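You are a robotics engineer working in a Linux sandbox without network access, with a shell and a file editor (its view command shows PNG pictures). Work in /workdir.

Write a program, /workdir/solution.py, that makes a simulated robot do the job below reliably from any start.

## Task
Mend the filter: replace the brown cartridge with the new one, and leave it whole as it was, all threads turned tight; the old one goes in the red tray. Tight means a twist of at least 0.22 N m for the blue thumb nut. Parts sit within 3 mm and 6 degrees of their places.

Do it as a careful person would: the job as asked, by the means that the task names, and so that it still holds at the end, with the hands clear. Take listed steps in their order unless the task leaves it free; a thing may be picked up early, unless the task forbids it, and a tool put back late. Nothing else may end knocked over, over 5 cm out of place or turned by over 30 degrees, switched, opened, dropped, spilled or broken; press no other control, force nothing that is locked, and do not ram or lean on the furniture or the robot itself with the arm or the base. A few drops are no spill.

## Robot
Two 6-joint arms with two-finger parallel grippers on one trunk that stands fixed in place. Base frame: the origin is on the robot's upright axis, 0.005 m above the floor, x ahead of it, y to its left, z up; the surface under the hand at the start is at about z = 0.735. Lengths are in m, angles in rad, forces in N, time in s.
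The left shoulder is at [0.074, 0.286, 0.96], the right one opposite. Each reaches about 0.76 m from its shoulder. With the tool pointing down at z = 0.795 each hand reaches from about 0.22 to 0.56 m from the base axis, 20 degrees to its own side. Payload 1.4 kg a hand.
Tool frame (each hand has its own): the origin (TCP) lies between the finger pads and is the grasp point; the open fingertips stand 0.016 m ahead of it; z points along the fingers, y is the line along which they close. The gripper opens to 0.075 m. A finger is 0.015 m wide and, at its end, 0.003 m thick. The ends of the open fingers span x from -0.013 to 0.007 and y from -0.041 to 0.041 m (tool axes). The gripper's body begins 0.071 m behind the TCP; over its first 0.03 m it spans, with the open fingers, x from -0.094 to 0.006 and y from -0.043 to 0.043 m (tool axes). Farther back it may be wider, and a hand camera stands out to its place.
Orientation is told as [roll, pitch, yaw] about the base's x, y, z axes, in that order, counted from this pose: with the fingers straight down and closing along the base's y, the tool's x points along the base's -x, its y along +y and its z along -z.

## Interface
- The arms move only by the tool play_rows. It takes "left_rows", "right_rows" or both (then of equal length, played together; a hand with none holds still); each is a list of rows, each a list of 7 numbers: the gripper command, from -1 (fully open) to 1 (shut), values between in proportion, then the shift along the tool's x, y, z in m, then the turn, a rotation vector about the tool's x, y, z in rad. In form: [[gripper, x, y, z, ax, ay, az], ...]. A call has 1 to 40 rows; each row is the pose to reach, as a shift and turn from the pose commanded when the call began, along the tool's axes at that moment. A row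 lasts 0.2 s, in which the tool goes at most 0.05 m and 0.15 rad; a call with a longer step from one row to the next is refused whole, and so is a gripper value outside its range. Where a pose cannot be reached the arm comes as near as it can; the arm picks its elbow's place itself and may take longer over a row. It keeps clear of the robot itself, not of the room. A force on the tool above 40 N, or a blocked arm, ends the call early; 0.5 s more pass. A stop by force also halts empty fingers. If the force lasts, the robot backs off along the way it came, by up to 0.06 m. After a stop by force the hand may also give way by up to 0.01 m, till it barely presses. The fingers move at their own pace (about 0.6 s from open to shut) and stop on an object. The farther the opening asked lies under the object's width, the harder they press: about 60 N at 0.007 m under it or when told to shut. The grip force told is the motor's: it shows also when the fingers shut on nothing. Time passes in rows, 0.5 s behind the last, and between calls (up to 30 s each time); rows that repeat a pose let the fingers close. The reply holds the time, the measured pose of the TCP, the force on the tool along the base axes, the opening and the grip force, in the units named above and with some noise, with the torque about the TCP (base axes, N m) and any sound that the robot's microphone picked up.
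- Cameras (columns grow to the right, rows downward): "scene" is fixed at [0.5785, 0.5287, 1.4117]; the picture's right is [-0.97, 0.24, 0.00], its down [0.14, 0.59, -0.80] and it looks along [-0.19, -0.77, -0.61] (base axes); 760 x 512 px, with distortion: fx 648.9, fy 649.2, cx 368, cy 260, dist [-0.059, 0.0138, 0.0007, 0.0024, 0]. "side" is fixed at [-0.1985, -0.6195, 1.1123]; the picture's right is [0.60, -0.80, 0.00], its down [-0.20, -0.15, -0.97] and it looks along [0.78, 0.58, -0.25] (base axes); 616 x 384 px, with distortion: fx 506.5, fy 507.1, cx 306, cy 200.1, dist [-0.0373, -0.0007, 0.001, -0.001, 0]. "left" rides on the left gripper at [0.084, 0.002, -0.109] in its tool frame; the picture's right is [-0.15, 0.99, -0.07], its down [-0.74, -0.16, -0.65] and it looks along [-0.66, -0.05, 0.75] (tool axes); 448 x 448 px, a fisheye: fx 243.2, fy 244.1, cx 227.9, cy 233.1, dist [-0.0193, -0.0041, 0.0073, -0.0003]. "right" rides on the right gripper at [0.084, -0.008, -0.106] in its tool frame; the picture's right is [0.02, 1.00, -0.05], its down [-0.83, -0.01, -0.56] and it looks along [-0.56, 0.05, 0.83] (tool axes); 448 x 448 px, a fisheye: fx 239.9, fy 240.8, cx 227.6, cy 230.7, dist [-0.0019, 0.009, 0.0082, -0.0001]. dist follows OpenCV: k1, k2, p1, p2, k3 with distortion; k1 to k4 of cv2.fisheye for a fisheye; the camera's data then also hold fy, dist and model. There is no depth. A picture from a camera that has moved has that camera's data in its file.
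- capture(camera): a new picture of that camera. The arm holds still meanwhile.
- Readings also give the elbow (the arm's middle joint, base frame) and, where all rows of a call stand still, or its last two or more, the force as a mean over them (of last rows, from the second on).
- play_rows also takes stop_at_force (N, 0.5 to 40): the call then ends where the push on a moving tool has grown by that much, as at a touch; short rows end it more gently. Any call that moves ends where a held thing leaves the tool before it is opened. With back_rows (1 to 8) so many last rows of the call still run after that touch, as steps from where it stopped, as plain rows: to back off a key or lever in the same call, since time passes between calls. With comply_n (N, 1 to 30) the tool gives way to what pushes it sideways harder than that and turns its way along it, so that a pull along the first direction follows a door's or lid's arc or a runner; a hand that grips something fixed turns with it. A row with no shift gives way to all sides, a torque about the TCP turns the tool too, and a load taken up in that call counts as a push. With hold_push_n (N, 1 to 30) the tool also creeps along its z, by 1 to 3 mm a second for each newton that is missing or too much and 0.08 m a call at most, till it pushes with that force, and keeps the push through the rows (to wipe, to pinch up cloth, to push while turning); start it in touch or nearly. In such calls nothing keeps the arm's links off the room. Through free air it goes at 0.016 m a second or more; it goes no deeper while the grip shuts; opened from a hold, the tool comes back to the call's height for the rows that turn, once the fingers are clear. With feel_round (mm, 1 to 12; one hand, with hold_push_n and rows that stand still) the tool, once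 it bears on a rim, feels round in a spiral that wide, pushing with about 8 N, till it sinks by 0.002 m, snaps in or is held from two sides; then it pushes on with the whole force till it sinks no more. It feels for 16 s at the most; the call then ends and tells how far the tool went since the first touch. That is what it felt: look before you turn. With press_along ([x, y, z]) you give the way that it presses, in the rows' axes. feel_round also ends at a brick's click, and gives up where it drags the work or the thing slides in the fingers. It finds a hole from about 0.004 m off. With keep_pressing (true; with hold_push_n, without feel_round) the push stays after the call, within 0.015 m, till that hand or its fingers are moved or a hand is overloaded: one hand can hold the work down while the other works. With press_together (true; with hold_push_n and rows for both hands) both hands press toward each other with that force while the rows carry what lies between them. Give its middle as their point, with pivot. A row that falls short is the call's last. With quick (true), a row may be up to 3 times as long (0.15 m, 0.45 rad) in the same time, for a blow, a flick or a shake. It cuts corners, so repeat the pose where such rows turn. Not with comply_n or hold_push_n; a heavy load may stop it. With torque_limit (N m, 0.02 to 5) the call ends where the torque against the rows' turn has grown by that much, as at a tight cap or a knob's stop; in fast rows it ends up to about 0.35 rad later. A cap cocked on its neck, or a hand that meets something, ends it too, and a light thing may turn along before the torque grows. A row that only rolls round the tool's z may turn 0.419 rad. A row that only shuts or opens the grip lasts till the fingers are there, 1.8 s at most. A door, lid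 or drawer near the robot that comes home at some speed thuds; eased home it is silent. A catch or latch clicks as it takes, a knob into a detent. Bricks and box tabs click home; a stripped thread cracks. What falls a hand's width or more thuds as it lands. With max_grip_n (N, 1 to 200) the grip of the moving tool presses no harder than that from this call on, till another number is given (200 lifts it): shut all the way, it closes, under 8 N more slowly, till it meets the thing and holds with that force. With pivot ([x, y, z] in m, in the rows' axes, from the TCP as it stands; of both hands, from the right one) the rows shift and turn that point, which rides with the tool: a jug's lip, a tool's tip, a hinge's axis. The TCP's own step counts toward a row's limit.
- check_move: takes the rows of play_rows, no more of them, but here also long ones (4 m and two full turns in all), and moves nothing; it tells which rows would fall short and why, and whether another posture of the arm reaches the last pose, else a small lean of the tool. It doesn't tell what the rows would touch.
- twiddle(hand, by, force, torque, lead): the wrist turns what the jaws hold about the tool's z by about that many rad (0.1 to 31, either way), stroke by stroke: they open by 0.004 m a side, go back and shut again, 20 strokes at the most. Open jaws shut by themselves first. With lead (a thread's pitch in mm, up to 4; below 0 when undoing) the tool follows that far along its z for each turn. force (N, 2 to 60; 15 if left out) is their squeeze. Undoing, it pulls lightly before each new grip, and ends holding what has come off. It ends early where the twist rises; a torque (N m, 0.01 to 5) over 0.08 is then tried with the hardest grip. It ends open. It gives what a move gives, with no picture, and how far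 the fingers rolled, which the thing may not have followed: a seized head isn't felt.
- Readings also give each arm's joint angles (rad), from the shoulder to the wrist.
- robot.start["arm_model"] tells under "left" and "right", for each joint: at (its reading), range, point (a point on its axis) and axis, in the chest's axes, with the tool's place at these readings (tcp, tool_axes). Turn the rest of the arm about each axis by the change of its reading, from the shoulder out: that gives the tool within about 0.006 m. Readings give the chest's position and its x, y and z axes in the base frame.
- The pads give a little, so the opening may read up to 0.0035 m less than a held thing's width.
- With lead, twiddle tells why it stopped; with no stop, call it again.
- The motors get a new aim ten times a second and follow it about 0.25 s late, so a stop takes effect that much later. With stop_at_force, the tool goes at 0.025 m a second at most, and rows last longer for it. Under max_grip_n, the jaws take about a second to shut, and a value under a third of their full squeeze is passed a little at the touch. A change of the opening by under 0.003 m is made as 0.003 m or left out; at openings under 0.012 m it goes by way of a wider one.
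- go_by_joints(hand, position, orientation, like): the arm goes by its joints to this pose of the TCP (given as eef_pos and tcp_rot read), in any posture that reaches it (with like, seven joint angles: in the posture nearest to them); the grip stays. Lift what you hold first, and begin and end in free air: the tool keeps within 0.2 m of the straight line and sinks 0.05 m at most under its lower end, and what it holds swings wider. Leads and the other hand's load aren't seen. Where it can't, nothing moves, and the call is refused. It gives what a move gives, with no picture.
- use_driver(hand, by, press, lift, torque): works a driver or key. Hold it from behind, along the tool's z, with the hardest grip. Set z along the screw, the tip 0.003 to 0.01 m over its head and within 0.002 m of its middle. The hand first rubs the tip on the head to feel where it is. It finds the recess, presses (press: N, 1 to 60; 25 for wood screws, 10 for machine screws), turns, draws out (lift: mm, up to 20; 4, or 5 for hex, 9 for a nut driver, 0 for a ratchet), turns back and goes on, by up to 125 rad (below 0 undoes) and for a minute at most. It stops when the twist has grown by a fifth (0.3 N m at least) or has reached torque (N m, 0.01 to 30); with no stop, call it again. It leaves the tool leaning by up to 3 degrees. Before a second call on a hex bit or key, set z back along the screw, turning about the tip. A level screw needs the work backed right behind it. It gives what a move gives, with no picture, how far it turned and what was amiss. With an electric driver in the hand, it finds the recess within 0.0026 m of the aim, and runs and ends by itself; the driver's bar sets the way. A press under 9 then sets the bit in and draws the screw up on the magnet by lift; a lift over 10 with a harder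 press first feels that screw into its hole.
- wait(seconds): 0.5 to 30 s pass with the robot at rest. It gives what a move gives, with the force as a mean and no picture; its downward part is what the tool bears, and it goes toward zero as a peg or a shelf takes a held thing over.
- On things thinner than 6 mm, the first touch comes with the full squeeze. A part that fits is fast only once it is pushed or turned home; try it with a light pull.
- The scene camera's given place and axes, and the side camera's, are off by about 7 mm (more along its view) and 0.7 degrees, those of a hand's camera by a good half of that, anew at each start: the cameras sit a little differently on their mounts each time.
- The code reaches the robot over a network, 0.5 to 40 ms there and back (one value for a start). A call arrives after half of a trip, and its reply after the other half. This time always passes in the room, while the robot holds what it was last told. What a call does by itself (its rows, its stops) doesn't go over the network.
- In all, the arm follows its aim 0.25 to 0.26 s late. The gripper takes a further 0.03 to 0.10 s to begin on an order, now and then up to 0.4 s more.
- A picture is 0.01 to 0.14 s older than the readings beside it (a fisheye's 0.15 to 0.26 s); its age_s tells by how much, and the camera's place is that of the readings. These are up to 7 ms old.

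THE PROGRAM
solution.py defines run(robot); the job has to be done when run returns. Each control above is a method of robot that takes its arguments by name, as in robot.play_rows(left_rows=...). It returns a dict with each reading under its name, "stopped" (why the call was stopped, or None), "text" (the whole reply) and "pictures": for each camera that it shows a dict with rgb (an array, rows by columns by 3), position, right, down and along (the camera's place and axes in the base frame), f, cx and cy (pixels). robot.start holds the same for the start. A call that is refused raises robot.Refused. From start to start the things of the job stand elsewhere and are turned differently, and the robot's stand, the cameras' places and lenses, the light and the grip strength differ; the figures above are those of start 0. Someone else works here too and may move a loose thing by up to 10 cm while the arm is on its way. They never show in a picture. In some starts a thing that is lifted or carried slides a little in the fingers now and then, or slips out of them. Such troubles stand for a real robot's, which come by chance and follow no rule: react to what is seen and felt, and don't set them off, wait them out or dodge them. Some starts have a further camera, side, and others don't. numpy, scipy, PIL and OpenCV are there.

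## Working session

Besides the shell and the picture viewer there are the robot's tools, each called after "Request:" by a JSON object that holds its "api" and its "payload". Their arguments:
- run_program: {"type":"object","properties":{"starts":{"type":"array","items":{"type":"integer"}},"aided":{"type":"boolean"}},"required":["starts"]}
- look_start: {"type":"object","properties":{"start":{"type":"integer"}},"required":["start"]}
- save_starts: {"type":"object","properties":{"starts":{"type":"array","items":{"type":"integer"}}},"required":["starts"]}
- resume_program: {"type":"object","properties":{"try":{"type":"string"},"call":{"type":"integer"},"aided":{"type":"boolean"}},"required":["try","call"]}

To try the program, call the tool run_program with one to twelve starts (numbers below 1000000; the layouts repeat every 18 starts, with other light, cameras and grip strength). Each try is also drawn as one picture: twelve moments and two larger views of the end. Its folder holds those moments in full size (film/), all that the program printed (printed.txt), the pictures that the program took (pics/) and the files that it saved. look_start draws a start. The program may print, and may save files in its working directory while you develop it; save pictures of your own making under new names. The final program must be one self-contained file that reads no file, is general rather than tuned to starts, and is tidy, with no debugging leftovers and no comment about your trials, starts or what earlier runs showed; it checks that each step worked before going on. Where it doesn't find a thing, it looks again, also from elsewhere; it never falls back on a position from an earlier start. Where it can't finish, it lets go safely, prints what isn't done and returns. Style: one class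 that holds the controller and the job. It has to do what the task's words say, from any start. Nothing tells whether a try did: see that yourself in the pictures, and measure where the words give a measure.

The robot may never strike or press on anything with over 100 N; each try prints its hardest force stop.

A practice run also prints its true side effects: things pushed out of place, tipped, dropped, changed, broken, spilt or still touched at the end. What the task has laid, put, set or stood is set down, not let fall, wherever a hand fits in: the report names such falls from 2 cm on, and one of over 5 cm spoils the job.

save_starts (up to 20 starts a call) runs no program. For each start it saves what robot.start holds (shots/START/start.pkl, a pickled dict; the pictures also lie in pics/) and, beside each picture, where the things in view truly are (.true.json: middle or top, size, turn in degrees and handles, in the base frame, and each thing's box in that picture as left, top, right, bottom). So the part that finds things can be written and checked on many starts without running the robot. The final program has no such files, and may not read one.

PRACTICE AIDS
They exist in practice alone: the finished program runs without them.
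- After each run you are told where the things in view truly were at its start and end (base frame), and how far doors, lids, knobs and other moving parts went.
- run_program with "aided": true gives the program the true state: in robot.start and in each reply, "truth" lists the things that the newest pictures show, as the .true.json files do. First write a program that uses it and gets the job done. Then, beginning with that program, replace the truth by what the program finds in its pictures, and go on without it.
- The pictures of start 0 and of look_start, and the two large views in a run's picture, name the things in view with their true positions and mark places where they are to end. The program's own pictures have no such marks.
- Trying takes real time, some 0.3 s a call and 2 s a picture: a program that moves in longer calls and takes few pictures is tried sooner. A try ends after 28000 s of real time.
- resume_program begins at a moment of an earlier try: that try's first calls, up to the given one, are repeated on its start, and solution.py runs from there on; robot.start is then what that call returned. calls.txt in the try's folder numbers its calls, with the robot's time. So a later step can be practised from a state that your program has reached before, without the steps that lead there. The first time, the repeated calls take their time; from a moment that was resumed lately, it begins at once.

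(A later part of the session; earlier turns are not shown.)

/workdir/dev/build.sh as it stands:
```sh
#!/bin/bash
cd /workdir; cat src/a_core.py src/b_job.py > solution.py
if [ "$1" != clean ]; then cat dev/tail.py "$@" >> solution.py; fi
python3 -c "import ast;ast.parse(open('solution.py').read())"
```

```bash
cd /workdir && sed -n 1,450p src/b_job.py
```

```text
class FilterJob:
    """Controller and job. Poses are those of the working arm, with its joint offsets put right."""

    def __init__(self, robot):
        self.robot = robot
        self.arms = {side: SimpleNamespace(side=side, bias=np.zeros(6), slack=np.zeros(6), jaws=-1.0,
                                           camera=None, camera_quality=0.0) for side in SHOULDER}
        self.arm = self.arms["left"]
        self.stack = {name: height for name, height in SEAT.items() if name != "new cartridge"}
        self.places = {}
        self.fallen = {}
        self.held = None
        self.spout = 0.0
        self.table = None
        self.read(robot.start)

    # Moving

    def read(self, reply):
        for side, arm in self.arms.items():
            axes = Rotation.from_euler("xyz", reply[side + "_tcp_rot"]).as_matrix() @ attitude(0, 0)
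            arm.angles = joints_for(side, np.array(reply[side + "_eef_pos"]), axes)
            arm.position, arm.axes, _ = pose_for(side, arm.angles + arm.bias)
            arm.width = reply[side + "_gripper_width"]
            arm.twist = reply[side + "_moment"][2]

    def play(self, poses, touching=False, trim=None, **options):
        """Plays one row per pose (None holds still) and tells whether the call was stopped.

        Each joint is led by its friction's play, or by trim where that is given. What then remains of
        the miss is taken as sag and made up for in the next move, unless the hand is touching something.
        """
        arm = self.arm
        angles, lead, aim = arm.angles, np.clip(arm.slack, -PLAY, PLAY), arm.angles + arm.slack
        origin, frame, _ = pose_for(arm.side, aim)
        rows = []
        for pose in poses:
            if pose is not None:
                goal = joints_for(arm.side, *pose) - arm.bias
                angles, lead = goal, np.clip(lead + 3 * (goal - angles), -PLAY, PLAY)
                aim = angles + (lead if trim is None else trim)
            position, axes, _ = pose_for(arm.side, aim)
            rows.append(np.r_[arm.jaws, (position - origin) @ frame, rotvec(frame.T @ axes)].tolist())
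        reply = self.robot.play_rows(**{arm.side + "_rows": rows}, **options)
        self.read(reply)
        arm.slack = np.zeros(6) if reply["stopped"] else aim - arm.angles
        if not touching:
            arm.slack = np.clip(arm.slack, -PLAY, PLAY)
        if self.held and arm.width < 0.4 * self.held.width:
            name, foot, self.held = self.held.name, self.held_foot(), None
            if name not in self.stack:
                self.places[name] = np.r_[foot[:2], self.places["filter"][2]]
            raise RuntimeError(f"the {name} slipped out of the fingers")
        return bool(reply["stopped"])

    def margin(self, position, axes):
        """How far the joints stay from their limits in this pose."""
        angles = joints_for(self.arm.side, position, axes) - np.outer([0, 1], self.arm.bias)
        return min((angles - JOINT_LOW).min(), (JOINT_HIGH - angles).min())

    def within_reach(self, position, axes):
        """These axes, leaned away from the shoulder as far as the position needs."""
        hinge = np.cross(heading(self.facing(position)), UP)
        choices = [spin(lean * hinge) @ axes for lean in np.arange(0, 0.9, 0.02)]
        return next((choice for choice in choices if self.margin(position, choice) > 0.04), axes)

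    def facing(self, position):
        return bearing(position - SHOULDER[self.arm.side])

    def move(self, position, axes=None, pace=0.035, leaning=False, touching=False):
        """Goes straight to a pose; leaning lets the tool tilt where the way is out of reach."""
        arm = self.arm
        start, frame = arm.position, arm.axes
        axes = frame if axes is None else axes
        swing = np.diff([wrap(bearing(tool[:, 1]) - np.pi / 2 - self.facing(at)) + self.facing(at)
                         for at, tool in ((start, frame), (position, axes))])[0]
        rest = rotvec(spin(-swing * UP) @ axes @ frame.T)
        shares = np.linspace(0, 1, 2 + int(max(norm(position - start) / 0.04, abs(swing) / 0.3)))[1:]
        poses = [(start, frame)]
        for share in shares:
            at, tool = start + share * (position - start), spin(share * swing * UP) @ spin(share * rest) @ frame
            before, turned = poses[-1]
            turn = rotvec((self.within_reach(at, tool) if leaning else tool) @ turned.T)
            count = int(max(norm(at - before) / pace, norm(turn) / 0.11)) + 1
            parts = np.r_[1:count, count - np.array([0.5, 0.15, 0.0] if share == 1 else [0.0])] / count
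            poses += [(before + part * (at - before), spin(part * turn) @ turned) for part in parts]
        for first in range(1, len(poses), 39):
            if self.play(poses[first:first + 39] + [None], touching):
                self.play([None] * 5, touching=True)
                raise RuntimeError("the arm met something on its way")

    def travel(self, position, axes):
        """Goes to a pose over the top of everything on the table."""
        hang = GRIPS[self.held.name].height + 0.015 if self.held else 0.02
        level = self.places["filter"][2] + FILTER_TOP + hang + 0.015
        here = self.arm.position
        if here[2] < level - 0.01:
            self.move(np.r_[here[:2], level], leaning=True)
        self.move(np.r_[position[:2], max(level, position[2])], axes, pace=0.041, leaning=True)
        if position[2] < level:
            self.move(position, axes, leaning=True)

    def set_jaws(self, width, squeeze=40):
        self.arm.jaws = float(np.clip(1 - 2 * width / OPEN, -1, 1))
        self.play([None] * 2, touching=True, max_grip_n=squeeze)

    def settle(self, goal, tolerance, tries=4):
        """Moves to the pose that goal measures, until a new measurement agrees."""
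        for _ in range(tries):
            position, axes = goal()
            miss = (position - self.arm.position) * [1, 1, 0.7]
            if norm(miss) < tolerance and norm(rotvec(axes @ self.arm.axes.T)) < 0.015 + 6 * tolerance:
                break
            self.move(position, axes, pace=0.015, touching=self.is_threaded())
        return position, axes

    def lower(self, position, axes, depth, firmness=1.0):
        """Sinks from a pose in small steps, by depth at most; tells whether something came to bear the hand.

        The two joints with the least friction steer the held part back onto its line after each step.
        """
        arm, offset = self.arm, self.held.position / 2 if self.held else np.zeros(3)
        down = joints_for(arm.side, position - 0.005 * UP, axes) - joints_for(arm.side, position, axes)
        trim = np.clip(np.clip(arm.slack, -PLAY, PLAY) + 3 * down, -PLAY, PLAY)
        heights, push = [arm.position[2]] * 2, firmness * self.give()
        for sunk in np.arange(0.002, depth + push + 0.006, 0.002):
            self.play([(position - sunk * UP, axes)], touching=True, trim=trim)
            heights.append(arm.position[2])
            if heights[-1] - position[2] + sunk > push and heights[-3] - heights[-1] < 0.0016:
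                return True
            miss = position + axes @ offset - arm.position - arm.axes @ offset
            slopes = pose_for(arm.side, arm.angles + arm.bias)[2][:2, [0, 3]]
            trim[[0, 3]] = np.clip(trim[[0, 3]] + 0.7 * np.linalg.solve(slopes, miss[:2]), -0.012, 0.012)
        return False

    def give(self):
        """How far the aim must lie under the hand for a push of a few newtons."""
        return 0.012 * norm((self.arm.position - SHOULDER[self.arm.side])[:2])

    def rub(self, position, axes, radius):
        """Circles round a pose under a light push, so that the held part can find its way onto what it rests on."""
        middle = np.r_[position[:2], self.arm.position[2] - self.give() - 0.001]
        radii = radius * np.r_[np.linspace(0, 1, 20), np.linspace(1, 0, 8)]
        self.play([(middle + out * heading(row), axes) for row, out in enumerate(radii)] + [None], touching=True)

    def stand_by(self):
        """Takes the hand up and out to its own side."""
        arm = self.arm
        outward = 0.9 * np.sign(SHOULDER[arm.side][1])
        self.move(np.r_[arm.position[:2], max(arm.position[2], 1.0)], leaning=True)
        self.move(SHOULDER[arm.side] + 0.3 * heading(outward) + 0.07 * UP, attitude(outward, 0.3), 0.041, leaning=True)

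    # Seeing

    def look(self):
        """A picture from the working hand. With open jaws it also tells how the camera sits on the gripper."""
        arm = self.arm
        view = make_view(self.robot.capture(camera=arm.side)["pictures"][arm.side])
        if arm.camera_quality < 0.96 and arm.width > 0.07:
            position, axes, _ = pose_for(arm.side, arm.angles)
            fit = align(view, arm.width, position, axes, spread(0.005, 0.004), (14, 10, 6, 4, 2, 2))
            if fit.quality >= arm.camera_quality:
                arm.camera, arm.camera_quality = ((view.eye - fit.position) @ fit.axes, fit.axes.T @ view.axes), fit.quality
        view.eye, view.axes = arm.position + arm.axes @ arm.camera[0], arm.axes @ arm.camera[1]
        hide_gripper(view, arm.position, arm.axes, arm.width)
        return view

    def look_from(self, target, height, yaw=0.0, lean=0.3):
        """A picture of target from a pose this high above it, with it clear of the fingers and of what they hold."""
        yaw += self.facing(target)
        position = target + spin(yaw * UP) @ [-height * np.tan(lean + 0.1), 0.11 * bool(self.held), height]
        way = (position - SHOULDER[self.arm.side]) * [1, 1, 0]
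        self.travel(position + unit(way) * (np.clip(norm(way), 0.27, 0.55) - norm(way)), attitude(yaw, lean))
        return self.look()

    def shape_of(self, name):
        return stack_shape(self.stack) if name == "filter" else SHAPES[name]

    def refine(self, view, name, position, axes, doubt, reaches=(5, 3, 2, 2)):
        """Fits the filter or a part that is near this pose. The flask's double edges are told apart by the table's height."""
        def usable(points, materials):
            return (materials == WHITE) | ((points[:, 2] > position[2] + 0.045) & (materials != BLUE))

        shape = self.shape_of(name)
        if name == "flask" and is_upright(axes):
            ray, table = (position - view.eye) / (position - view.eye)[2], self.places["filter"][2]
            fits = [align(view, shape, position + (table + rise - position[2]) * ray, axes, doubt, (2, 2, 2))
                    for rise in np.linspace(-0.004, 0.006, 6)]
            return max(fits, key=lambda fit: fit.quality - 5000 * max(table + 0.0015 - fit.position[2], 0) ** 2)
        fits = [align(view, shape, position, axes @ spin(turn * UP), doubt, reaches, usable if name == "filter" else None)
                for turn in np.radians([0, 15, 30, 45] if name == "nut" else [0])]
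        return max(fits, key=lambda fit: fit.quality)

    def spot(self, view, name, middle, radius, tilt=0.007, axes=None):
        """The fit of something that rests on the table within radius of middle, or None."""
        axes = self.fallen.get(name, np.eye(3)) if axes is None else axes
        fallen = not is_upright(axes)
        doubt = spread([0.01, 0.01, 0.003 + tilt / 4], [tilt, tilt, 0.3 if name == "nut" or fallen else 0.001])
        if fallen and name == "flask":
            doubt[2, 2] = 0.0002**2
            for white in self.places.keys() & {"filter", "new cartridge"}:
                hide_shape(view, self.shape_of(white), self.places[white], np.eye(3))
        for position, score in search(view, self.shape_of(name), middle, radius, axes)[:3]:
            if score < 0.25:
                break
            fit = self.refine(view, name, position, axes, doubt, (8, 5, 3, 2, 2) if name == "filter" else (4, 3, 2, 2))
            fit.score, fit.merit = score, score + fit.quality
            if fallen or name == "flask":
                if fit.merit > (1.15 if fallen else 0.88 if radius < 0.03 else 1.0):
                    return fit
            elif fit.quality > (0.55 if name == "filter" or radius < 0.03 else 0.7):
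                return fit
        return None

    def locate(self, name, view=None):
        """Where the filter or a part on the table stands now; if it has gone, it is sought from above."""
        view, known = view or self.look(), self.places[name]
        fit = self.spot(view, name, known, 0.02)
        if fit is None or name == "flask" and fit.merit < 1.2:
            farther = self.spot(view, name, known, 0.13)
            fit = farther if fit is None or farther and farther.merit > fit.merit else fit
        for yaw in (0.0, 0.6, -0.6):
            fit = fit or self.spot(self.look_from(known, 0.3, yaw), name, known, 0.16)
        if fit is None:
            raise RuntimeError(f"the {name} is not to be seen")
        self.places[name] = fit.position
        return fit

    def sight(self, name):
        """The pose of a part that is on the filter, and how far it rises above its place."""
        view = self.look()
        base = self.locate("filter", view)
        seat = SimpleNamespace(position=base.position + self.stack[name] * base.axes[:, 2], axes=base.axes, rise=0.0)
        if name == "flask":
            return seat
        doubt = spread([0.0006, 0.0006, 0.004], [0.007, 0.007, 0.3 if name == "nut" else 0.001])
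        fit = self.refine(view, name, seat.position + (name == "nut") * 0.003 * UP, np.eye(3), doubt)
        fit.rise = (fit.position - seat.position)[2]
        return fit if fit.quality > 0.5 or name == "nut" else seat

    def watch(self, view):
        """Measures how far the held part has slid or swung in the fingers since they closed."""
        arm, held = self.arm, self.held
        if held.name in self.fallen:
            return
        shape, hinge = SHAPES[held.name], arm.axes[:, 1]
        pads = arm.position + arm.axes @ GRIPS[held.name].point
        hang, axes = arm.position + arm.axes @ held.first[0] - pads, arm.axes @ held.first[1]
        lever = np.block([[np.eye(3), np.cross(np.eye(3), hang).T], [np.zeros((3, 3)), np.eye(3)]])
        play = 0.0004 if held.name == "flask" else 0.001
        doubt = lever @ spread([0.0004, play, 0.002], [0.02, 0.006, 0.03], spin(bearing(hinge) * UP)) @ lever.T
        guesses = list(product([0.0], (0.0, 0.003, 0.006, 0.009), (0.0, 0.06, -0.06)))
        if held.name != "flask":
            guesses += product((0.005, -0.005, 0.0, 0.01, -0.01), (0.0, 0.004), (0.0, 0.2, -0.2))
        best, merit = None, 0.5
        for across, down, swing in guesses:
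            if merit > 0.85:
                break
            turn, slide = spin(swing * hinge), across * np.cross(hinge, axes[:, 2]) - down * axes[:, 2]
            fit = align(view, shape, pads + turn @ (hang + slide), turn @ axes, doubt,
                        (2, 2, 2) if held.name == "flask" else (4, 3, 2, 2))
            fit.merit = fit.quality - 0.12 * bool(across or down or swing)
            if fit.merit > merit:
                best, merit = fit, fit.merit
        if best:
            held.position, held.axes = (best.position - arm.position) @ arm.axes, arm.axes.T @ best.axes

    def calibrate(self, name):
        """Learns the offsets of the joint readings from several views of one upright thing."""
        arm = self.arm
        doubt = np.diag(np.repeat([0.015, 0.06, 0.1], 3) ** 2)
        tilt, sightings = 0.07, []
        for height, yaw, lean in ((0.3, 0, 0.3), (0.26, 0.8, 0.35), (0.24, 0.5, 0.05), (0.24, -0.5, 0.05),
                                  (0.26, -0.8, 0.35), (0.24, 0, 0.5)):
            view = self.look_from(self.places[name], height, yaw, lean)
            fit = self.spot(view, name, self.places[name], 0.13, tilt)
            if fit is None:
                continue
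            miss = np.r_[self.places[name] - fit.position, np.cross(fit.axes[:, 2], UP)[:2]]
            if norm(miss[:2]) > 0.02:
                doubt[6:8, 6:8] += 0.01 * np.eye(2)
            shift, turn = np.split(pose_for(arm.side, arm.angles + arm.bias)[2], 2)
            slopes = np.block([[shift + np.cross(turn.T, fit.position - arm.position).T, -np.eye(3)], [turn[:2], np.zeros((2, 3))]])
            noise = 2 * np.linalg.inv(fit.knowledge + 100 * np.eye(6)) + spread(0.0015, 0.004)
            gain = doubt @ slopes.T @ np.linalg.inv(slopes @ doubt @ slopes.T + noise[:5, :5])
            doubt = doubt - gain @ slopes @ doubt
            arm.bias, self.places[name] = arm.bias + gain[:6] @ miss, self.places[name] + gain[6:] @ miss
            arm.position, arm.axes, _ = pose_for(arm.side, arm.angles + arm.bias)
            sightings.append((view, fit))
        if len(sightings) < 3:
            raise RuntimeError(f"the {name} is not to be seen clearly")
        arm.camera_quality = 1.0
        return sightings

    def find_filter(self):
        """Looks over the table with both hands, and sets the nearer arm to work."""
        found = []
        for yaw in (0.0, -0.6, 0.6):
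            for self.arm in self.arms.values():
                shoulder = SHOULDER[self.arm.side]
                self.move(shoulder + [0.29, -0.1 * shoulder[1], 0.09], attitude(yaw * np.sign(shoulder[1]), 0.35), leaning=True)
                found.append(self.spot(self.look(), "filter", shoulder + [0.4, 0.0, -0.225], 0.45, 0.07))
            found = [fit for fit in found if fit and fit.quality > 0.65]
            if found:
                break
        else:
            raise RuntimeError("the filter is not to be seen")
        self.places["filter"] = max(found, key=lambda fit: fit.matched.sum()).position
        near, self.arm = sorted(self.arms.values(), key=lambda arm: norm(self.places["filter"] - SHOULDER[arm.side]))
        self.stand_by()
        self.arm = near

    def survey(self):
        """Finds the filter, its spout, the new cartridge, the tray and the bare table between them."""
        self.find_filter()
        sightings = self.calibrate("filter")
        self.spout = spout_direction(sightings)
        middle, shoulder = self.places["filter"], SHOULDER[self.arm.side]
        views, cartridges, trays = [view for view, _ in sightings[2:]], [], []
        for index, (swing, out) in enumerate(((0.6, 0.33), (0, 0.33), (-0.6, 0.33), (-0.4, 0.48), (0.4, 0.48), (1.0, 0.36), (-1.0, 0.36))):
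            yaw = self.facing(middle) + swing
            self.travel(np.r_[shoulder[:2], middle[2] + 0.3] + out * heading(yaw), attitude(yaw, 0.45))
            views.append(self.look())
            cartridge, tray = self.spot(views[-1], "new cartridge", middle, 0.45), red_tray(views[-1], middle, 0.8)
            if cartridge and cartridge.score > 0.55 and norm(cartridge.position - middle) > 0.07:
                cartridges.append((cartridge.score, cartridge.position))
            if tray is not None:
                trays.append((-norm(tray - views[-1].eye), tray))
            if index >= 2 and cartridges and trays and min(most_seen(cartridges, 0.02)[0], most_seen(trays, 0.05)[0]) > 1:
                break
        if not cartridges or not trays:
            raise RuntimeError("the red tray is not to be seen" if cartridges else "the new cartridge is not to be seen")
        self.places["new cartridge"], self.places["tray"] = most_seen(cartridges, 0.02)[1], most_seen(trays, 0.05)[1]
        self.table = bare_table(views, middle, np.array([middle, self.places["tray"]]))

    # Planning

    def posts(self, without):
        """Everything on the table but this part, as upright posts."""
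        base = self.places["filter"]
        posts = [(*base[:2], 0.066, base[2] + 0.03)]
        posts += [(*(base + out * heading(self.spout))[:2], 0.005, base[2] + high + 0.005) for out, high in SPOUT[3:]]
        if without not in self.stack:
            posts.append((*base[:2], 0.03, base[2] + FILTER_TOP))
        for name, place in self.places.items():
            if name == "tray" and without != "old cartridge":
                posts.append((*place[:2], 0.1, place[2] + 0.03))
            elif name in SHAPES and name != without:
                posts.append((*place[:2], max(0.022, GRIPS[name].width / 2), place[2] + length_of(name)))
        return np.array(posts)

    def seat_of(self, name):
        return self.places["filter"] + self.stack.get(name, SEAT[name]) * UP

    def at_rod(self, foot):
        return norm((foot - self.places["filter"])[:2]) < 0.025

    def grip_pose(self, name, foot, yaw, lean):
        axes = attitude(yaw, lean)
        return foot + GRIPS[name].height * UP - axes @ GRIPS[name].point, axes

    def best_yaw(self, name, foot, leans, yaws=None, offset=np.zeros(3), aside=0.0):
        """The cost and the yaw of the best way to hold a part whose foot is here, at one lean or at each of several.

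        The offset, which turns with the hand, is that from the part's usual grip; aside turns the yaw that is liked best.
        """
        base = self.places["filter"]
        on_rod = self.at_rod(foot)
        posts = self.posts(name)
        posts = posts[norm(posts[:, :2] - foot[:2]) > 0.02]
        rise = base[2] + ROD_TOP + 0.015 - foot[2] if on_rod else 0.03
        points = gripper_points(min(OPEN, GRIPS[name].width + 0.018))
        ahead, choices = self.facing(foot), []
        for yaw in ahead + (np.radians(np.arange(-100, 101, 10)) if yaws is None else wrap(yaws - ahead)):
            poses = [self.grip_pose(name, foot + spin(yaw * UP) @ offset, yaw, lean) for lean in np.atleast_1d(leans)]
            margin = min(self.margin(position + lift * UP, axes) for position, axes in poses for lift in (0, rise))
            hand = np.vstack([position + points @ axes.T for position, axes in poses])
            gap = min(clearance(hand, posts), hand[:, 0].min() - 0.165)
            cost = 0.25 * abs(yaw - ahead - aside) + 5 * max(0.15 - margin, 0) + 60 * max(0.04 - margin, 0)
            choices.append((cost + 60 * max((0.012 if on_rod else 0.025) - gap, 0) + 600 * max(0.005 - gap, 0), yaw))
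        return min(choices)

    def best_grip(self, name, foot, goal=None, aside=0.0):
        """Cost, yaw and lean for taking a part at foot, so that it can also be stood at goal."""
        choices = []
        for lean in np.radians(np.arange(-15, 56 if is_tall(name) else 36, 5)):
            cost, yaw = self.best_yaw(name, foot, lean, aside=aside)
            if goal is not None:
                cost += self.best_yaw(name, goal, lean)[0]
            choices.append((cost + abs(lean - 0.12), yaw, lean))
        return min(choices)

    def free_spot(self, name, leans, wish, offset=np.zeros(3)):
        """A place on bare table, near wish, where the hand has room to stand this part, and the yaw for it."""
        grid, room = (array.reshape(-1, *array.shape[2:]) for array in self.table)
        out = norm((grid - SHOULDER[self.arm.side])[:, :2])
        cost = norm(grid - wish) + 1.5 * np.maximum(abs(out - 0.39) - 0.04, 0) + 6 * np.maximum(0.075 - room, 0)
        for other, place in self.places.items():
            apart = {"filter": 0.15, "tray": 0.15}.get(other, 0.14 if name == "flask" and "cartridge" in other else 0.08)
            cost += 20 * np.maximum(apart - norm((grid - place)[:, :2]), 0)
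        cost[room < 0.04] = np.inf
        choices = []
        while np.isfinite(cost.min()) and len(choices) < 30:
            spot = grid[cost.argmin()]
            effort, yaw = self.best_yaw(name, spot, leans, offset=offset)
            choices.append((cost.min() + 0.3 * effort, spot, yaw))
            cost[norm(grid - spot) < 0.035] = np.inf
        if not choices:
            raise RuntimeError(f"there is no room on the table for the {name}")
        return min(choices, key=lambda choice: choice[0])[1:]

    # Handling

    def held_lean(self):
        """The lean of the tool at which the held part is upright."""
        return np.arctan2(-self.held.axes[0, 2], -self.held.axes[2, 2])

    def held_foot(self):
        return self.arm.position + self.arm.axes @ self.held.position

    def carry_pose(self, foot, yaw):
        axes = attitude(yaw, self.held_lean())
        return foot - axes @ self.held.position, axes

    def close_on(self, name, yaw, lean, heights):
        """Comes down over a part by sight, through these heights, and grips it. Tells whether it is held."""
        arm, grip = self.arm, GRIPS[name]
        part, aim = None, arm.position + arm.axes @ grip.point

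        def goal():
            nonlocal part
            if name in self.stack:
                part = self.sight(name)
            elif part is None:
                pose, part = (arm.position, arm.axes), self.locate(name)
                if norm(arm.position - pose[0]) > 0.03:
                    self.travel(*pose)
            elif height > 0.01 or name not in self.fallen:
                part = self.spot(self.look(), name, part.position, 0.02) or part
            foot, yaws = as_if_upright(name, part), grip_yaws(name, part.axes)
            if name == "flask" and is_lying(part.axes):
                foot += (aim - foot) @ part.axes[:, 2] * part.axes[:, 2]
            square = yaw if yaws is None else yaw + min(wrap(yaws - yaw), key=abs)
            if square != yaw and name not in self.stack:
                costs = [self.best_yaw(name, foot, lean, np.array([choice]))[0] for choice in (yaw, square)]
                square = yaw if costs[1] > costs[0] + 2 else square
            position, axes = self.grip_pose(name, foot + height * UP, square, lean)
            if norm((position - arm.position)[:2]) > 0.012 + height / 2:
```

```bash
cd /workdir && sed -n 451,901p src/b_job.py
```

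```text
                raise LookupError
            return position, axes

        try:
            for height in heights:
                self.settle(goal, 0.0012 + height / 8, tries=1 if height else 4)
        except LookupError:
            return False
        self.set_jaws(0.0, grip.squeeze)
        if abs(arm.width - grip.width) > 0.004:
            self.play([None] * 4, touching=True)
        if abs(arm.width - grip.width) > 0.004:
            self.set_jaws(grip.width + 0.018)
            return False
        first = (part.position - arm.position) @ arm.axes * [1, 0, 1], arm.axes.T @ part.axes
        self.held = SimpleNamespace(name=name, width=arm.width, first=first, position=first[0], axes=first[1])
        return True

    def let_go(self):
        name, self.held = self.held.name, None
        self.play([(self.arm.position, self.arm.axes)], touching=True)
        self.set_jaws(GRIPS[name].width + 0.018)

    def take(self, name, goal=None):
        """Takes a part off the rod or off the table, in a grip that suits its goal."""
        arm = self.arm
        if name == "nut" and name in self.stack:
            self.unscrew()
        for aside in (0.0, 0.0, 0.5, -0.5):
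            if self.held:
                break
            foot = self.seat_of(name) if name in self.stack else self.places[name]
            _, yaw, lean = self.best_grip(name, foot, goal, aside)
            arm.jaws = max(-1.0, 1 - 2 * (GRIPS[name].width + 0.018) / OPEN)
            clear = max(0.045, self.places["filter"][2] + ROD_TOP + 0.025 - foot[2] - GRIPS[name].height) if name in self.stack else 0.045
            self.travel(*self.grip_pose(name, foot + clear * UP, yaw, lean))
            self.close_on(name, yaw, lean, (0.022, 0.008, 0.0))
        if not self.held:
            raise RuntimeError(f"the {name} could not be gripped")
        self.lift()
        self.watch(self.look())

    def lift(self):
        """Raises the held part gently off the table, or off the rod."""
        self.stack.pop(self.held.name, None)
        self.places.pop(self.held.name, None)
        rise = ROD_TOP + 0.012 - self.rod_height() if self.at_rod(self.held_foot()) else 0.025
        position, axes = self.arm.position, self.arm.axes
        self.move(position + 0.006 * UP, axes, pace=0.002, touching=True)
        self.move(position + max(rise, 0.006) * UP, axes, pace=0.008, touching=True)

    def stand(self, foot, yaw):
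        """Stands the held part here, by touch, and lifts the hand off it."""
        name = self.held.name
        if norm((self.held_foot() - foot)[:2]) > 0.03:
            self.travel(*self.carry_pose(foot + 0.04 * UP, yaw))
        self.watch(self.look())
        pose = self.carry_pose(foot + 0.008 * UP, yaw)
        self.move(*pose, pace=0.012)
        if not self.lower(*pose, 0.025):
            raise RuntimeError(f"nothing bears the {name} where it was to stand")
        self.places[name] = self.held_foot()
        self.let_go()
        self.move(self.arm.position + 0.04 * UP, pace=0.015, leaning=True)

    def park(self):
        name = self.held.name
        self.stand(*self.free_spot(name, self.held_lean(), self.places["filter"]))
        self.locate(name)

    def over_rod(self, height, yaw, nudge=(0.0, 0.0)):
        """The pose that holds the part's foot this high on the rod's axis, from a new picture."""
        view = self.look()
        if height > ROD_TOP or not is_tall(self.held.name):
            self.watch(view)
        if self.held.name != "flask":
            hide_shape(view, SHAPES[self.held.name], self.held_foot(), self.arm.axes @ self.held.axes)
        if self.is_threaded():
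            known = SimpleNamespace(position=self.places["filter"], axes=np.eye(3))
            base = self.spot(view, "filter", known.position, 0.02) or known
            self.places["filter"] = base.position
        else:
            base = self.locate("filter", view)
        return self.carry_pose(base.position + height * base.axes[:, 2] + spin(yaw * UP) @ [*nudge, 0.0], yaw)

    def thread_on(self, yaw, seat):
        """Slides the held part down the rod to this height; where it stays caught, it starts anew a little aside."""
        arm, name = self.arm, self.held.name
        catch = CATCH.get(name, ROD_TOP)
        for nudge in (0.003 if name == "flask" else 0.0015) * np.array([(0, 0), (0, 0), (-1, 0), (1, 0), (0, 1), (0, -1)]):
            self.travel(*self.carry_pose(self.places["filter"] + (ROD_TOP + 0.025) * UP, yaw))
            self.settle(lambda: self.over_rod(ROD_TOP + 0.016, yaw), 0.003)
            if not is_tall(name) and norm(self.held.position - self.held.first[0]) > 0.005:
                raise RuntimeError(f"the {name} has slid in the fingers")
            for height in (0.125, 0.08):
                if height > catch:
                    self.settle(lambda: self.over_rod(height, yaw), 0.003, tries=2)
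            pose = self.settle(lambda: self.over_rod(catch + 0.009, yaw, nudge), 0.0015, tries=3)
            for radius in (0.0025, 0.004, 0.0):
                self.lower(np.r_[pose[0][:2], arm.position[2]], pose[1], self.rod_height() - seat + 0.004)
                pose = self.over_rod(seat, yaw, nudge)
                if self.rod_height() < seat + SEATED_WITHIN.get(name, 0.007):
                    return
                if radius:
                    self.rub(*pose, radius)
            if name == "flask" and self.rod_height() < seat + 0.014:
                return
            self.lift()
        raise RuntimeError(f"the {name} does not go down the rod")

    def rod_height(self):
        return (self.held_foot() - self.places["filter"])[2]

    def is_threaded(self):
        """Whether the hand holds a part that is round the rod."""
        return bool(self.held) and self.at_rod(self.held_foot()) and self.rod_height() < ROD_TOP

    def mount(self):
        """Puts the held part in its place on the filter; one that was reached from afar is first gripped anew."""
        name = self.held.name
        if abs(self.held_lean()) > 0.65:
            self.park()
            self.take(name, self.seat_of(name))
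        if name == "nut":
            self.screw_on()
        else:
            self.thread_on(self.best_yaw(name, self.seat_of(name), self.held_lean())[1], SEAT[name])
            self.let_go()
            self.stack[name] = SEAT[name]
        self.move(np.r_[self.arm.position[:2], self.places["filter"][2] + FILTER_TOP + 0.025], pace=0.015, leaning=True)
        if name == "flask":
            self.feel_on_rod(name)
        if self.stack[name] > SEAT[name] or self.sight(name).rise > 0.003:
            raise RuntimeError(f"the {name} does not sit down in its place")

    def find_tray(self):
        for yaw in (None, 0.0, 0.6, -0.6):
            view = self.look() if yaw is None else self.look_from(self.places["tray"], 0.3, yaw, 0.45)
            tray = red_tray(view, self.places["tray"], 0.24)
            if tray is not None:
                self.places["tray"] = tray
                return tray
        raise RuntimeError("the red tray is not to be seen")

    def discard(self):
        """Stands the held cartridge in the tray, or where the other arm can take it if the tray is too far."""
        name = self.held.name
        for _ in range(4):
            tray = self.places["tray"]
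            cost, yaw = self.best_yaw(name, tray, self.held_lean())
            if cost > 1.5:
                self.stand(*self.free_spot(name, self.held_lean(), np.array([0.36, 0.0, tray[2]])))
                return
            self.travel(*self.carry_pose(tray + 0.13 * UP, yaw))
            if norm(self.find_tray() - tray) < 0.025:
                self.move(*self.carry_pose(self.places["tray"] + 0.045 * UP, yaw), leaning=True)
                self.stand(self.places["tray"] + 0.006 * UP, yaw)
                self.move(self.arm.position + 0.09 * UP, leaning=True)
                if norm((self.find_tray() - self.places[name])[:2]) > IN_TRAY:
                    raise RuntimeError(f"the {name} is not in the tray")
                return
        raise RuntimeError("the red tray does not stay in one place")

    # The nut

    def stroke_range(self):
        """The lean and the lowest and highest yaw at which the hand can turn the nut."""
        foot = self.places["filter"] + (THREAD_TOP + 0.015) * UP
        ahead, choices = self.facing(foot), []
        for lean in np.radians(np.arange(0, 36, 5)):
            yaws = ahead + np.radians(np.arange(-105, 106, 5))
            good = np.array([self.margin(*self.grip_pose("nut", foot, yaw, lean)) > 0.06 for yaw in yaws])
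            for run_of_yaws in np.split(yaws, np.flatnonzero(~good)):
                run_of_yaws = run_of_yaws[np.isin(run_of_yaws, yaws[good])]
                if len(run_of_yaws) > 12:
                    choices.append((min(np.ptp(run_of_yaws), 3.3) - 3 * lean, lean, run_of_yaws[0], run_of_yaws[-1]))
        if not choices:
            raise RuntimeError("the nut is out of reach")
        return max(choices)[1:]

    def tool_yaw(self):
        ahead = self.facing(self.arm.position)
        return ahead + wrap(bearing(self.arm.axes[:, 1]) - np.pi / 2 - ahead)

    def twist(self, angle, rise=0.0, pace=0.3, press=0.0, **options):
        """Turns the hand about the nut's upright axis; tells whether it was stopped."""
        arm = self.arm
        hub = arm.position + arm.axes @ GRIPS["nut"].point
        if self.held:
            hub = self.held_foot()
        shares = np.linspace(0, 1, int(abs(angle) / pace) + 2)[1:]
        poses = [(hub + spin(share * angle * UP) @ (arm.position - hub) + (share * rise - press) * UP,
                  spin(share * angle * UP) @ arm.axes) for share in shares]
        return self.play(poses + [None], touching=bool(self.held), quick=pace > 0.12, **options)

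    def grip_nut(self, yaw, lean):
        """Grips the nut on the rod, with the hand near this yaw."""
        for attempt in range(4):
            foot = self.places["filter"] + THREAD_TOP * UP
            if attempt == 0 and norm(self.arm.position - foot) < 0.04:
                self.twist(yaw - self.tool_yaw(), pace=0.36)
                heights = (0.0,)
            else:
                self.arm.jaws = 1 - 2 * (GRIPS["nut"].width + 0.018) / OPEN
                self.travel(*self.grip_pose("nut", foot + 0.04 * UP, yaw, lean))
                heights = (0.022, 0.008, 0.0)
            if self.close_on("nut", yaw, lean, heights):
                return
        raise RuntimeError("the nut could not be gripped")

    def nut_is_free(self):
        """Tries the held nut with a light pull."""
        position, axes = self.arm.position, self.arm.axes
        pull = 0.004 + 0.013 * norm((position - SHOULDER[self.arm.side])[:2])
        self.play([(position + share * pull * UP, axes) for share in (0.3, 0.7, 1.0)], touching=True)
        return self.arm.position[2] - position[2] > 0.004

    def unscrew(self):
        lean, low, high = self.stroke_range()
        start = low + np.pi / 6
        for stroke in range(50):
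            self.grip_nut(start, lean)
            angle = high - self.tool_yaw()
            self.twist(angle, PITCH * angle / (2 * np.pi), press=0.0 if stroke else 1.5 * self.give())
            if self.nut_is_free():
                return
            start = low + (self.tool_yaw() - low) % (np.pi / 3)
            self.let_go()
        raise RuntimeError("the nut does not come off")

    def screw_on(self):
        lean, low, high = self.stroke_range()
        for _ in range(4):
            self.thread_on(high, THREAD_TOP)
            self.twist(low - self.tool_yaw(), pace=0.2, press=0.003, torque_limit=0.15)
            if not self.nut_is_free():
                break
        else:
            raise RuntimeError("the nut does not take the thread")
        self.stack["nut"] = SEAT["nut"]
        self.run_down(lean, low, high)

    def run_down(self, lean, low, high):
        """Turns the nut down stroke by stroke until it is tight."""
        drags, firmness = [0.05], 2.5
        for _ in range(50):
            start = high - (high - self.tool_yaw()) % (np.pi / 3)
            self.let_go()
            self.grip_nut(start, lean)
            angle = low - self.tool_yaw()
            if not self.twist(angle, PITCH * angle / (2 * np.pi), pace=0.2, press=self.give(), torque_limit=0.1):
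                drags.append(self.arm.twist)
            elif self.tighten(low, np.median(drags), firmness) > TIGHT:
                self.let_go()
                return
            else:
                firmness = min(firmness + 0.5, 4.5)
        raise RuntimeError("the nut does not get tight")

    def tighten(self, low, drag, firmness):
        """Turns the nut on in small steps, pressing the base to the table, and tells the twist that was reached.

        It ends when the twist is firm or has stopped growing, or when the base begins to slide.
        """
        twists, hubs = [], []
        while len(twists) < 40:
            self.twist(-0.05 - 0.1 * max(twists + [0.0]), pace=0.11, press=firmness * self.give())
            twists.append(self.arm.twist - drag)
            hubs = hubs[-3:] + [self.held_foot()[:2]]
            level = min(sum(twists[-8:-4]), sum(twists[-4:])) / 4 > TIGHT
            if sum(twists[-3:]) / 3 > FIRM or level or norm(hubs[-1] - hubs[0]) > 0.003 or self.tool_yaw() < low:
                break
        return np.convolve(twists, np.ones(3) / 3).max()

    # Mishaps

    def feel_on_rod(self, name):
        """Feels beside the rod for the top of a part; if it is there, it is noted in the stack at that height."""
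        arm, length = self.arm, length_of(name)
        highest = CATCH.get(name, THREAD_TOP if name == "nut" else SEAT[name])
        _, yaw, lean = self.best_grip(name, self.seat_of(name))
        axes = attitude(yaw, lean)
        tips = axes[:, 2] * 0.016 - 0.006 * abs(np.sin(lean)) * UP
        arm.jaws = 1 - 1.3 * GRIPS[name].width / OPEN
        self.travel(self.places["filter"] + (FILTER_TOP + 0.02) * UP - tips, axes)
        for height in (FILTER_TOP + 0.01, highest + length + 0.012):
            pose = self.settle(lambda: (self.locate("filter").position + height * UP - tips, axes), 0.002, tries=3)
        if self.lower(*pose, highest - SEAT[name] + 0.016, firmness=2.0):
            foot = (arm.position + tips - self.places["filter"])[2] - length
            if foot > SEAT[name] - 0.005:
                self.stack[name] = foot if foot > SEAT[name] + 0.006 else SEAT[name]
                self.places.pop(name, None)
        self.move(arm.position + 0.02 * UP, pace=0.01, touching=True)

    def spot_any(self, views, name, middle, radius):
        """The fits, one a view, for the way of resting that suits a part best; None if there is none."""
        choices = []
        for axes, foot in resting_poses(name):
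            fits = [self.spot(view, name, middle + foot, radius, axes=axes) for view in views]
            if all(fits):
                on_base = norm((middle_of(name, fits[0]) - self.places["filter"])[:2]) < 0.065
                if on_base == (middle[2] > self.places["filter"][2] + 0.013):
                    choices.append(fits)
        return max(choices, key=lambda fits: sum(fit.merit for fit in fits), default=None)

    def seek(self, name):
        """Looks for a part that has fallen or been knocked over, and notes where and how it rests."""
        base, length = self.places["filter"], length_of(name)
        fell = np.r_[self.places[name][:2], base[2]]
        for yaw, radius in ((0.0, 0.16), (0.6, 0.24), (-0.6, 0.32), (0.0, 0.4)):
            view = self.look_from(fell, 0.28, yaw)
            for middle, extent in ((fell, radius), (base + BASE[-1][6] * UP, 0.06)):
                fits = self.spot_any([view], name, middle, extent)
                if fits:
                    middle = np.r_[middle_of(name, fits[0])[:2], middle[2]]
                    views = [self.look_from(middle, 0.22, turn) for turn in (yaw - 0.4, yaw + 0.4)]
                    fits = self.spot_any(views, name, middle, 0.025)
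                if not fits:
                    continue
                best = max(fits, key=lambda fit: fit.merit)
                foot, axes = best.position, best.axes
                sense = (middle - fell) @ axes[:, 2]
                if name == "flask":
                    sense = sum(flask_tint(seen, fit.position + length * fit.axes[:, 2], fit.axes)
                                - flask_tint(seen, fit.position, fit.axes) for seen, fit in zip(views, fits))
                if is_lying(axes) and name != "nut" and sense < 0:
                    foot, axes = foot + length * axes[:, 2], spin(np.pi * UP) @ axes
                self.places[name] = foot
                self.fallen = {} if is_upright(axes) else {name: axes}
                return
        raise RuntimeError(f"the {name} is lost")

    def turn_over(self, name):
        """Turns a fallen part upright, or as far that way as the wrist goes; where it cannot, it lays it somewhere better."""
        arm, grip = self.arm, GRIPS[name]
        part = SimpleNamespace(position=self.places[name], axes=self.fallen[name])
        foot, yaws = as_if_upright(name, part), grip_yaws(name, part.axes)
        if yaws is None:
            raise RuntimeError(f"the {name} lies upside down")
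        choices = []
        for yaw, leans in zip(yaws, 3 * QUARTER_TURNS[is_tall(name)]):
            first, last = np.array(leans) * min(1.0, np.arccos(part.axes[2, 2]) / np.ptp(leans))
            cost, turned = self.best_yaw(name, foot, first, np.array([yaw]))
            choices.append((cost, turned, first, first, last))
            for lean, askew in product((0.0, 0.2, 0.4, 0.6), (0.0, 0.25, -0.25, 0.5, -0.5)):
                cost, turned = self.best_yaw(name, foot, lean, np.array([yaw + askew]))
                choices.append((cost + 2 + lean + 6 * abs(askew), turned, lean, first, last))
        _, yaw, lean, first, last = min(choices)
        arm.jaws = max(-1.0, 1 - 2 * (grip.width + 0.022) / OPEN)
        self.travel(*self.grip_pose(name, foot + 0.07 * UP, yaw, lean))
        if not self.close_on(name, yaw, lean, (0.045, 0.025, 0.012, 0.0)):
            return
        held, turns = self.held, lean == first
        stands = turns and is_lying(part.axes)
        middle, held.axes = middle_of(name, held), attitude(0.0, last if turns else lean).T
        held.position = middle - (length_of(name) if stands else grip.width) / 2 * held.axes[:, 2]
        self.lift()
        offset = (grip.point - held.position) @ held.axes - grip.height * UP
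        spot, yaw = self.free_spot(name, last if stands else [self.held_lean(), first], self.places["filter"], offset)
        self.travel(*self.carry_pose(spot + 0.04 * UP, yaw))
        self.stand(spot, yaw)
        if not stands:
            self.places[name] += np.sign(first) * length_of(name) / 2 * heading(yaw)

    def recover(self, name):
        """Frees the hand after a mishap, and brings a part that has got away back to where it can be taken."""
        if self.held and name not in self.stack:
            self.lift()
            self.stand(*self.free_spot(name, self.held_lean(), self.places["filter"]))
            if not self.fallen:
                return
        else:
            self.held = None
            self.set_jaws(GRIPS[name].width + 0.018)
            self.move(self.arm.position + 0.02 * UP, pace=0.01, leaning=True)
        if name not in self.stack and self.at_rod(self.places[name]):
            self.feel_on_rod(name)
        if name in self.stack:
            return
        for _ in range(6):
            self.seek(name)
            if not self.fallen:
                return
            self.turn_over(name)
        raise RuntimeError(f"the {name} could not be stood upright")

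    def withdraw(self):
        """Sets down whatever is still held, and takes the hand clear."""
        with suppress(RuntimeError, self.robot.Refused):
            if self.held and self.held.name not in self.stack:
                self.lift()
                self.park()
            elif self.held:
                self.let_go()
            self.stand_by()

    # The job

    def shift(self, name, put, goal=None):
        """Takes a part and puts it down; after a mishap it begins anew."""
        for attempt in range(ATTEMPTS):
            try:
                if attempt:
                    self.recover(name)
                if not self.held:
                    self.take(name, goal)
                put()
                return
            except (RuntimeError, self.robot.Refused) as trouble:
                if attempt == ATTEMPTS - 1:
                    raise
                print(f"Trying again, because {trouble}.")

    def throw_out(self):
        name = "old cartridge"
        foot = self.seat_of(name)
        direct = self.best_grip(name, foot, self.places["tray"])[0] < self.best_grip(name, foot)[0] + 1.2
        self.shift(name, self.discard, self.places["tray"] if direct else None)
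        if norm((self.places[name] - self.places["tray"])[:2]) > IN_TRAY:
            first, places = self.arm, dict(self.places)
            self.stand_by()
            self.arm = next(arm for arm in self.arms.values() if arm is not first)
            self.calibrate(name)
            offset = self.places[name] - places[name]
            self.places = {other: place + offset for other, place in places.items()}
            self.shift(name, self.discard, self.places["tray"])
            self.stand_by()
            self.arm, self.places = first, {other: place - offset for other, place in self.places.items()}

    def steps(self):
        yield "find the things", self.survey
        for name in ("nut", "washer", "flask", "plate"):
            yield f"take off the {name}", lambda name=name: self.shift(name, self.park)
        yield "put the old cartridge in the tray", self.throw_out
        for name in ("new cartridge", "plate", "flask", "washer", "nut"):
            yield f"fit the {name}", lambda name=name: self.shift(name, self.mount, self.seat_of(name))

    def run(self):
        steps = list(self.steps())
        try:
            while steps:
                steps[0][1]()
                del steps[0]
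            print("The filter is mended and the old cartridge is in the tray.")
        except (RuntimeError, self.robot.Refused) as trouble:
            print(f"Stopped, because {trouble}. Not done: " + "; ".join(label for label, _ in steps) + ".")
        self.withdraw()


def run(robot):
    FilterJob(robot).run()
```

```bash
cd /workdir && cat dev/tail.py && cat dev/sum.py && cat dev/lg.sh && ls && ls runs 2>/dev/null | tail -30
```

```text
# ---- development logging
import pickle as _pk, functools as _ft, time as _tm, traceback as _tb
_F=open('dbg.txt','w'); _S=SimpleNamespace(n=0,t=0,depth=0,truth={},looks=[],plays=[],job=None,rep=None,states={},t0=_tm.time())
_NM={'brown cartridge':'old cartridge','new cartridge':'new cartridge','orange pressure plate':'plate','clear flask':'flask','black sealing washer':'washer','blue thumb nut':'nut','white filter base':'filter','red tray':'tray'}
def _f(x):
    if isinstance(x,np.ndarray): return '['+' '.join('%.1f'%(v*1000) for v in x)+']' if x.ndim==1 and len(x)<8 else 'M'
    if isinstance(x,(float,np.floating)): return '%.3f'%x
    if isinstance(x,tuple): return '('+' '.join(map(_f,x))+')'
    if isinstance(x,SimpleNamespace): return ' '.join(k[0]+'='+_f(getattr(x,k)) for k in('position','quality','score','rise') if hasattr(x,k))+(' tilt'+_f(np.degrees(x.axes[:2,2])/1000) if hasattr(x,'quality') else '')
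    if callable(x) or isinstance(x,list): return '.'
    return str(x)
def note(*a): print('%d %.0f'%(_S.n,_S.t),' '*_S.depth+' '.join(map(_f,a)),file=_F,flush=True)
def _tr(n):
    t=_S.truth.get(n); return '' if not t else '<%s %s z%s y%s t%s>'%(n,t['centre'][:2],t['foot_top_z'],t['yaw'],t['tilt'])
class _Robot:
    def __init__(s,r): s.r=r; s.start=r.start; s.Refused=r.Refused; s.got(r.start)
    def got(s,rep):
        for t in rep.get('truth') or []: _S.truth[_NM.get(t['name'],t['name'])]=t
        if 'left_eef_pos' in rep: _S.rep=rep; _S.t=rep['time_s']
    def __getattr__(s,name):
        def f(**kw):
            _S.kw=kw; rep=getattr(s.r,name)(**kw); _S.n+=1; s.got(rep)
            if name=='capture': _S.pic=dict(rep['pictures'][kw['camera']]); _S.pic['rgb']=cv2.imencode('.png',_S.pic['rgb'])[1]
            if rep.get('stopped'): note('STOPPED',rep['stopped'])
            for k in rep:
                if 'sound' in k or 'hear' in k: note('SOUND',k,str(rep[k]))
            return rep
        return f
_QUIET={'at_rod','read','margin','within_reach','facing','shape_of','refine','give','rod_height','posts','grip_pose','best_yaw','held_lean','held_foot','carry_pose','tool_yaw','steps','look_from','settle','move','travel','locate','held_pose'}
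def _wrap(name,fn):
    @_ft.wraps(fn)
    def g(self,*a,**k):
        arm=self.arm
        if name=='play':
            b=(arm.angles,arm.slack)
            try: r=fn(self,*a,**k)
            finally:
                o,fr,_=pose_for(arm.side,b[0]+b[1]); _S.plays.append((_S.n,arm.side,b,[joints_for(arm.side,o+fr@x[1:4],fr@spin(x[4:])) for x in _S.kw[arm.side+'_rows']],arm.angles,(len(a)>1 and a[1]) or k.get('touching',False),_S.rep[arm.side+'_force']))
                p=a[0][-1]; note('.play',len(a[0]),arm.position,*(['miss',arm.position-p[0],np.degrees(rotvec(arm.axes@p[1].T))/1000] if p is not None else []),'w',arm.width*1000,'F',str(_S.rep[arm.side+'_force']),'Mz',arm.twist)
            return r
        if name=='look':
            r=fn(self); h=self.held
            _S.looks.append(dict(n=_S.n,pic=_S.pic,eye=r.eye,axes=r.axes,tool=(arm.position,arm.axes,arm.width),truth=dict(_S.truth),stack=dict(self.stack),held=h and dict(vars(h)),places=dict(self.places),fits=[]))
            r.rec=_S.looks[-1]; return r
        if name in('spot','sight','watch','over_rod'):
            r=fn(self,*a,**k); h=self.held
            if name=='watch': note('watch',h.name,h.position,'lean',np.degrees(self.held_lean()),_tr(h.name))
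            elif name=='over_rod': note('over_rod',a[0],'err',arm.position-r[0],'foot',self.held_foot()-self.places['filter'],_tr(h.name))
            elif 'axes' not in k: n=a[1] if name=='spot' else a[0]; note(name,n,r,_tr(n))
            return r
        note('>',name,*a,*k.values()); _S.depth+=1
        if _S.depth<=3 and name!='run': _S.states.setdefault(_S.n,_pk.dumps({k:v for k,v in vars(self).items() if k!='robot'}))
        try: r=fn(self,*a,**k)
        except BaseException as e: note('!',name,repr(e)); raise
        finally: _S.depth-=1
        if r is not None and name!='calibrate': note('<',name,*(r if isinstance(r,list) else [r]))
        if name=='lower' and not self.held: note('FELT',(arm.position+arm.axes[:,2]*0.016-self.places['filter'])[2]*1000-6*norm(arm.axes[:2,2]))
        if name=='seek': note('SEEK',a[0],self.places[a[0]],self.fallen.get(a[0],np.eye(3))[:,2]/10,_tr(a[0]))
        if name=='calibrate': note('bias',np.degrees(arm.bias)/1000,'cam',arm.camera[0])
        if name=='survey': note('SURVEY',arm.side,'spout',np.degrees(self.spout),*[x for n,p in self.places.items() for x in(n,p,_tr(n))]); _pk.dump(self.table,open('table.pkl','wb'))
        return r
    return g
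for _n,_fn in list(vars(FilterJob).items()):
    if callable(_fn) and not _n.startswith('_') and _n not in _QUIET: setattr(FilterJob,_n,_wrap(_n,_fn))
_align=align
def align(view,shape,*a,**k):
    r=_align(view,shape,*a,**k)
    if hasattr(view,'rec'): view.rec['fits'].append((next((n for n in SHAPES if SHAPES[n] is shape),'filter'),dict(vars(r))))
    return r
def _resume(job,run,n):
    vars(job).update(_pk.loads(_pk.load(open('/workdir/runs/%s/states.pkl'%run,'rb'))[n])); job.read(job.robot.start); _S.n=n; job.stack={k:SEAT[k] for k in job.stack} if isinstance(job.stack,list) else job.stack
def _main(job): job.run()
def run(robot):
    job=FilterJob(_Robot(robot))
    try: _main(job)
    except Exception: note(_tb.format_exc()); print('CRASH',_tb.format_exc()[-300:])
    finally: note('END real',_tm.time()-_S.t0); _pk.dump(_S.looks,open('looks.pkl','wb')); _pk.dump(_S.plays,open('plays.pkl','wb')); _pk.dump(_S.states,open('states.pkl','wb'))
import sys,re,pickle,numpy as np
for r in sys.argv[1:]:
    s=open('/workdir/runs/%s/dbg.txt'%r).read().split('\n'); out=[r]; cur=None; C={}
    for l in s:
        m=re.match(r'(\d+) \d+ +> (thread_on|take) ?([a-z ]*)',l)
        if m and m[2]=='take': cur=m[3].strip()[:3]
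        if m and m[2]=='thread_on': C.setdefault(cur,[m[1],0,0])
        if '> rub' in l: C[cur][1]+=1
        if re.search(r'SOUND|! (take|mount|park|survey|discard|recover)|close_on False|Traceback|DROP|> turn_over|> feel_on',l) or ('STOPPED' in l and 'torque' not in l): out.append(re.sub(r'^(\d+) \d+ +',r'\1:',l)[:70]+'(%s);'%cur)
    print(*out,*['%s@%s rub%d'%(k,v[0],v[1]) for k,v in C.items()])
    T=[i for i,l in enumerate(s) if '> tighten' in l]
    if T:
        y=[re.search(r'<filter (.*) z.* y(\S+)',l).groups() for l in s if '<filter' in l and 'SURVEY' not in l]
        print('    T',len(T),'drag',s[T[-1]].split()[-1],*[l.split()[-1][1:4] for l in s[T[-1]:] if '.play 2' in l][-12:],y and (y[0],y[-1]))
#!/bin/bash
# lg.sh run from to [exclude-regex]
awk -v a=$2 -v b=$3 '$1>=a && $1<=b' /workdir/runs/$1/dbg.txt | sed 's/<[a-z ]* \[/<[/; s/  */ /g; s/\([0-9]\.[0-9]\)00 /\1 /g' | grep -Ev "${4:-zzzz}" | cut -c1-175
dev
pics
runs
shots
solution.py
src
src_v017
src_v022
src_v025
start0
022_start35
022_start36
023_start28
024_start23
025_start100
025_start101
025_start102
025_start103
025_start104
025_start105
025_start106
025_start107
025_start108
025_start109
025_start110
025_start111
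026_start112
026_start113
026_start114
026_start115
026_start116
026_start117
026_start120
026_start124
026_start126
026_start127
026_start128
026_start129
027_start120
028_start120
```

```bash
cd /workdir && sed -i "s/_QUIET={'at_rod',/_QUIET={'seat_of','is_threaded','at_rod',/" dev/tail.py && cp -r src src_v028 && dev/build.sh && tail -8 solution.py
```

```text
def _resume(job,run,n):
    vars(job).update(_pk.loads(_pk.load(open('/workdir/runs/%s/states.pkl'%run,'rb'))[n])); job.read(job.robot.start); _S.n=n; job.stack={k:SEAT[k] for k in job.stack} if isinstance(job.stack,list) else job.stack
def _main(job): job.run()
def run(robot):
    job=FilterJob(_Robot(robot))
    try: _main(job)
    except Exception: note(_tb.format_exc()); print('CRASH',_tb.format_exc()[-300:])
    finally: note('END real',_tm.time()-_S.t0); _pk.dump(_S.looks,open('looks.pkl','wb')); _pk.dump(_S.plays,open('plays.pkl','wb')); _pk.dump(_S.states,open('states.pkl','wb'))
```

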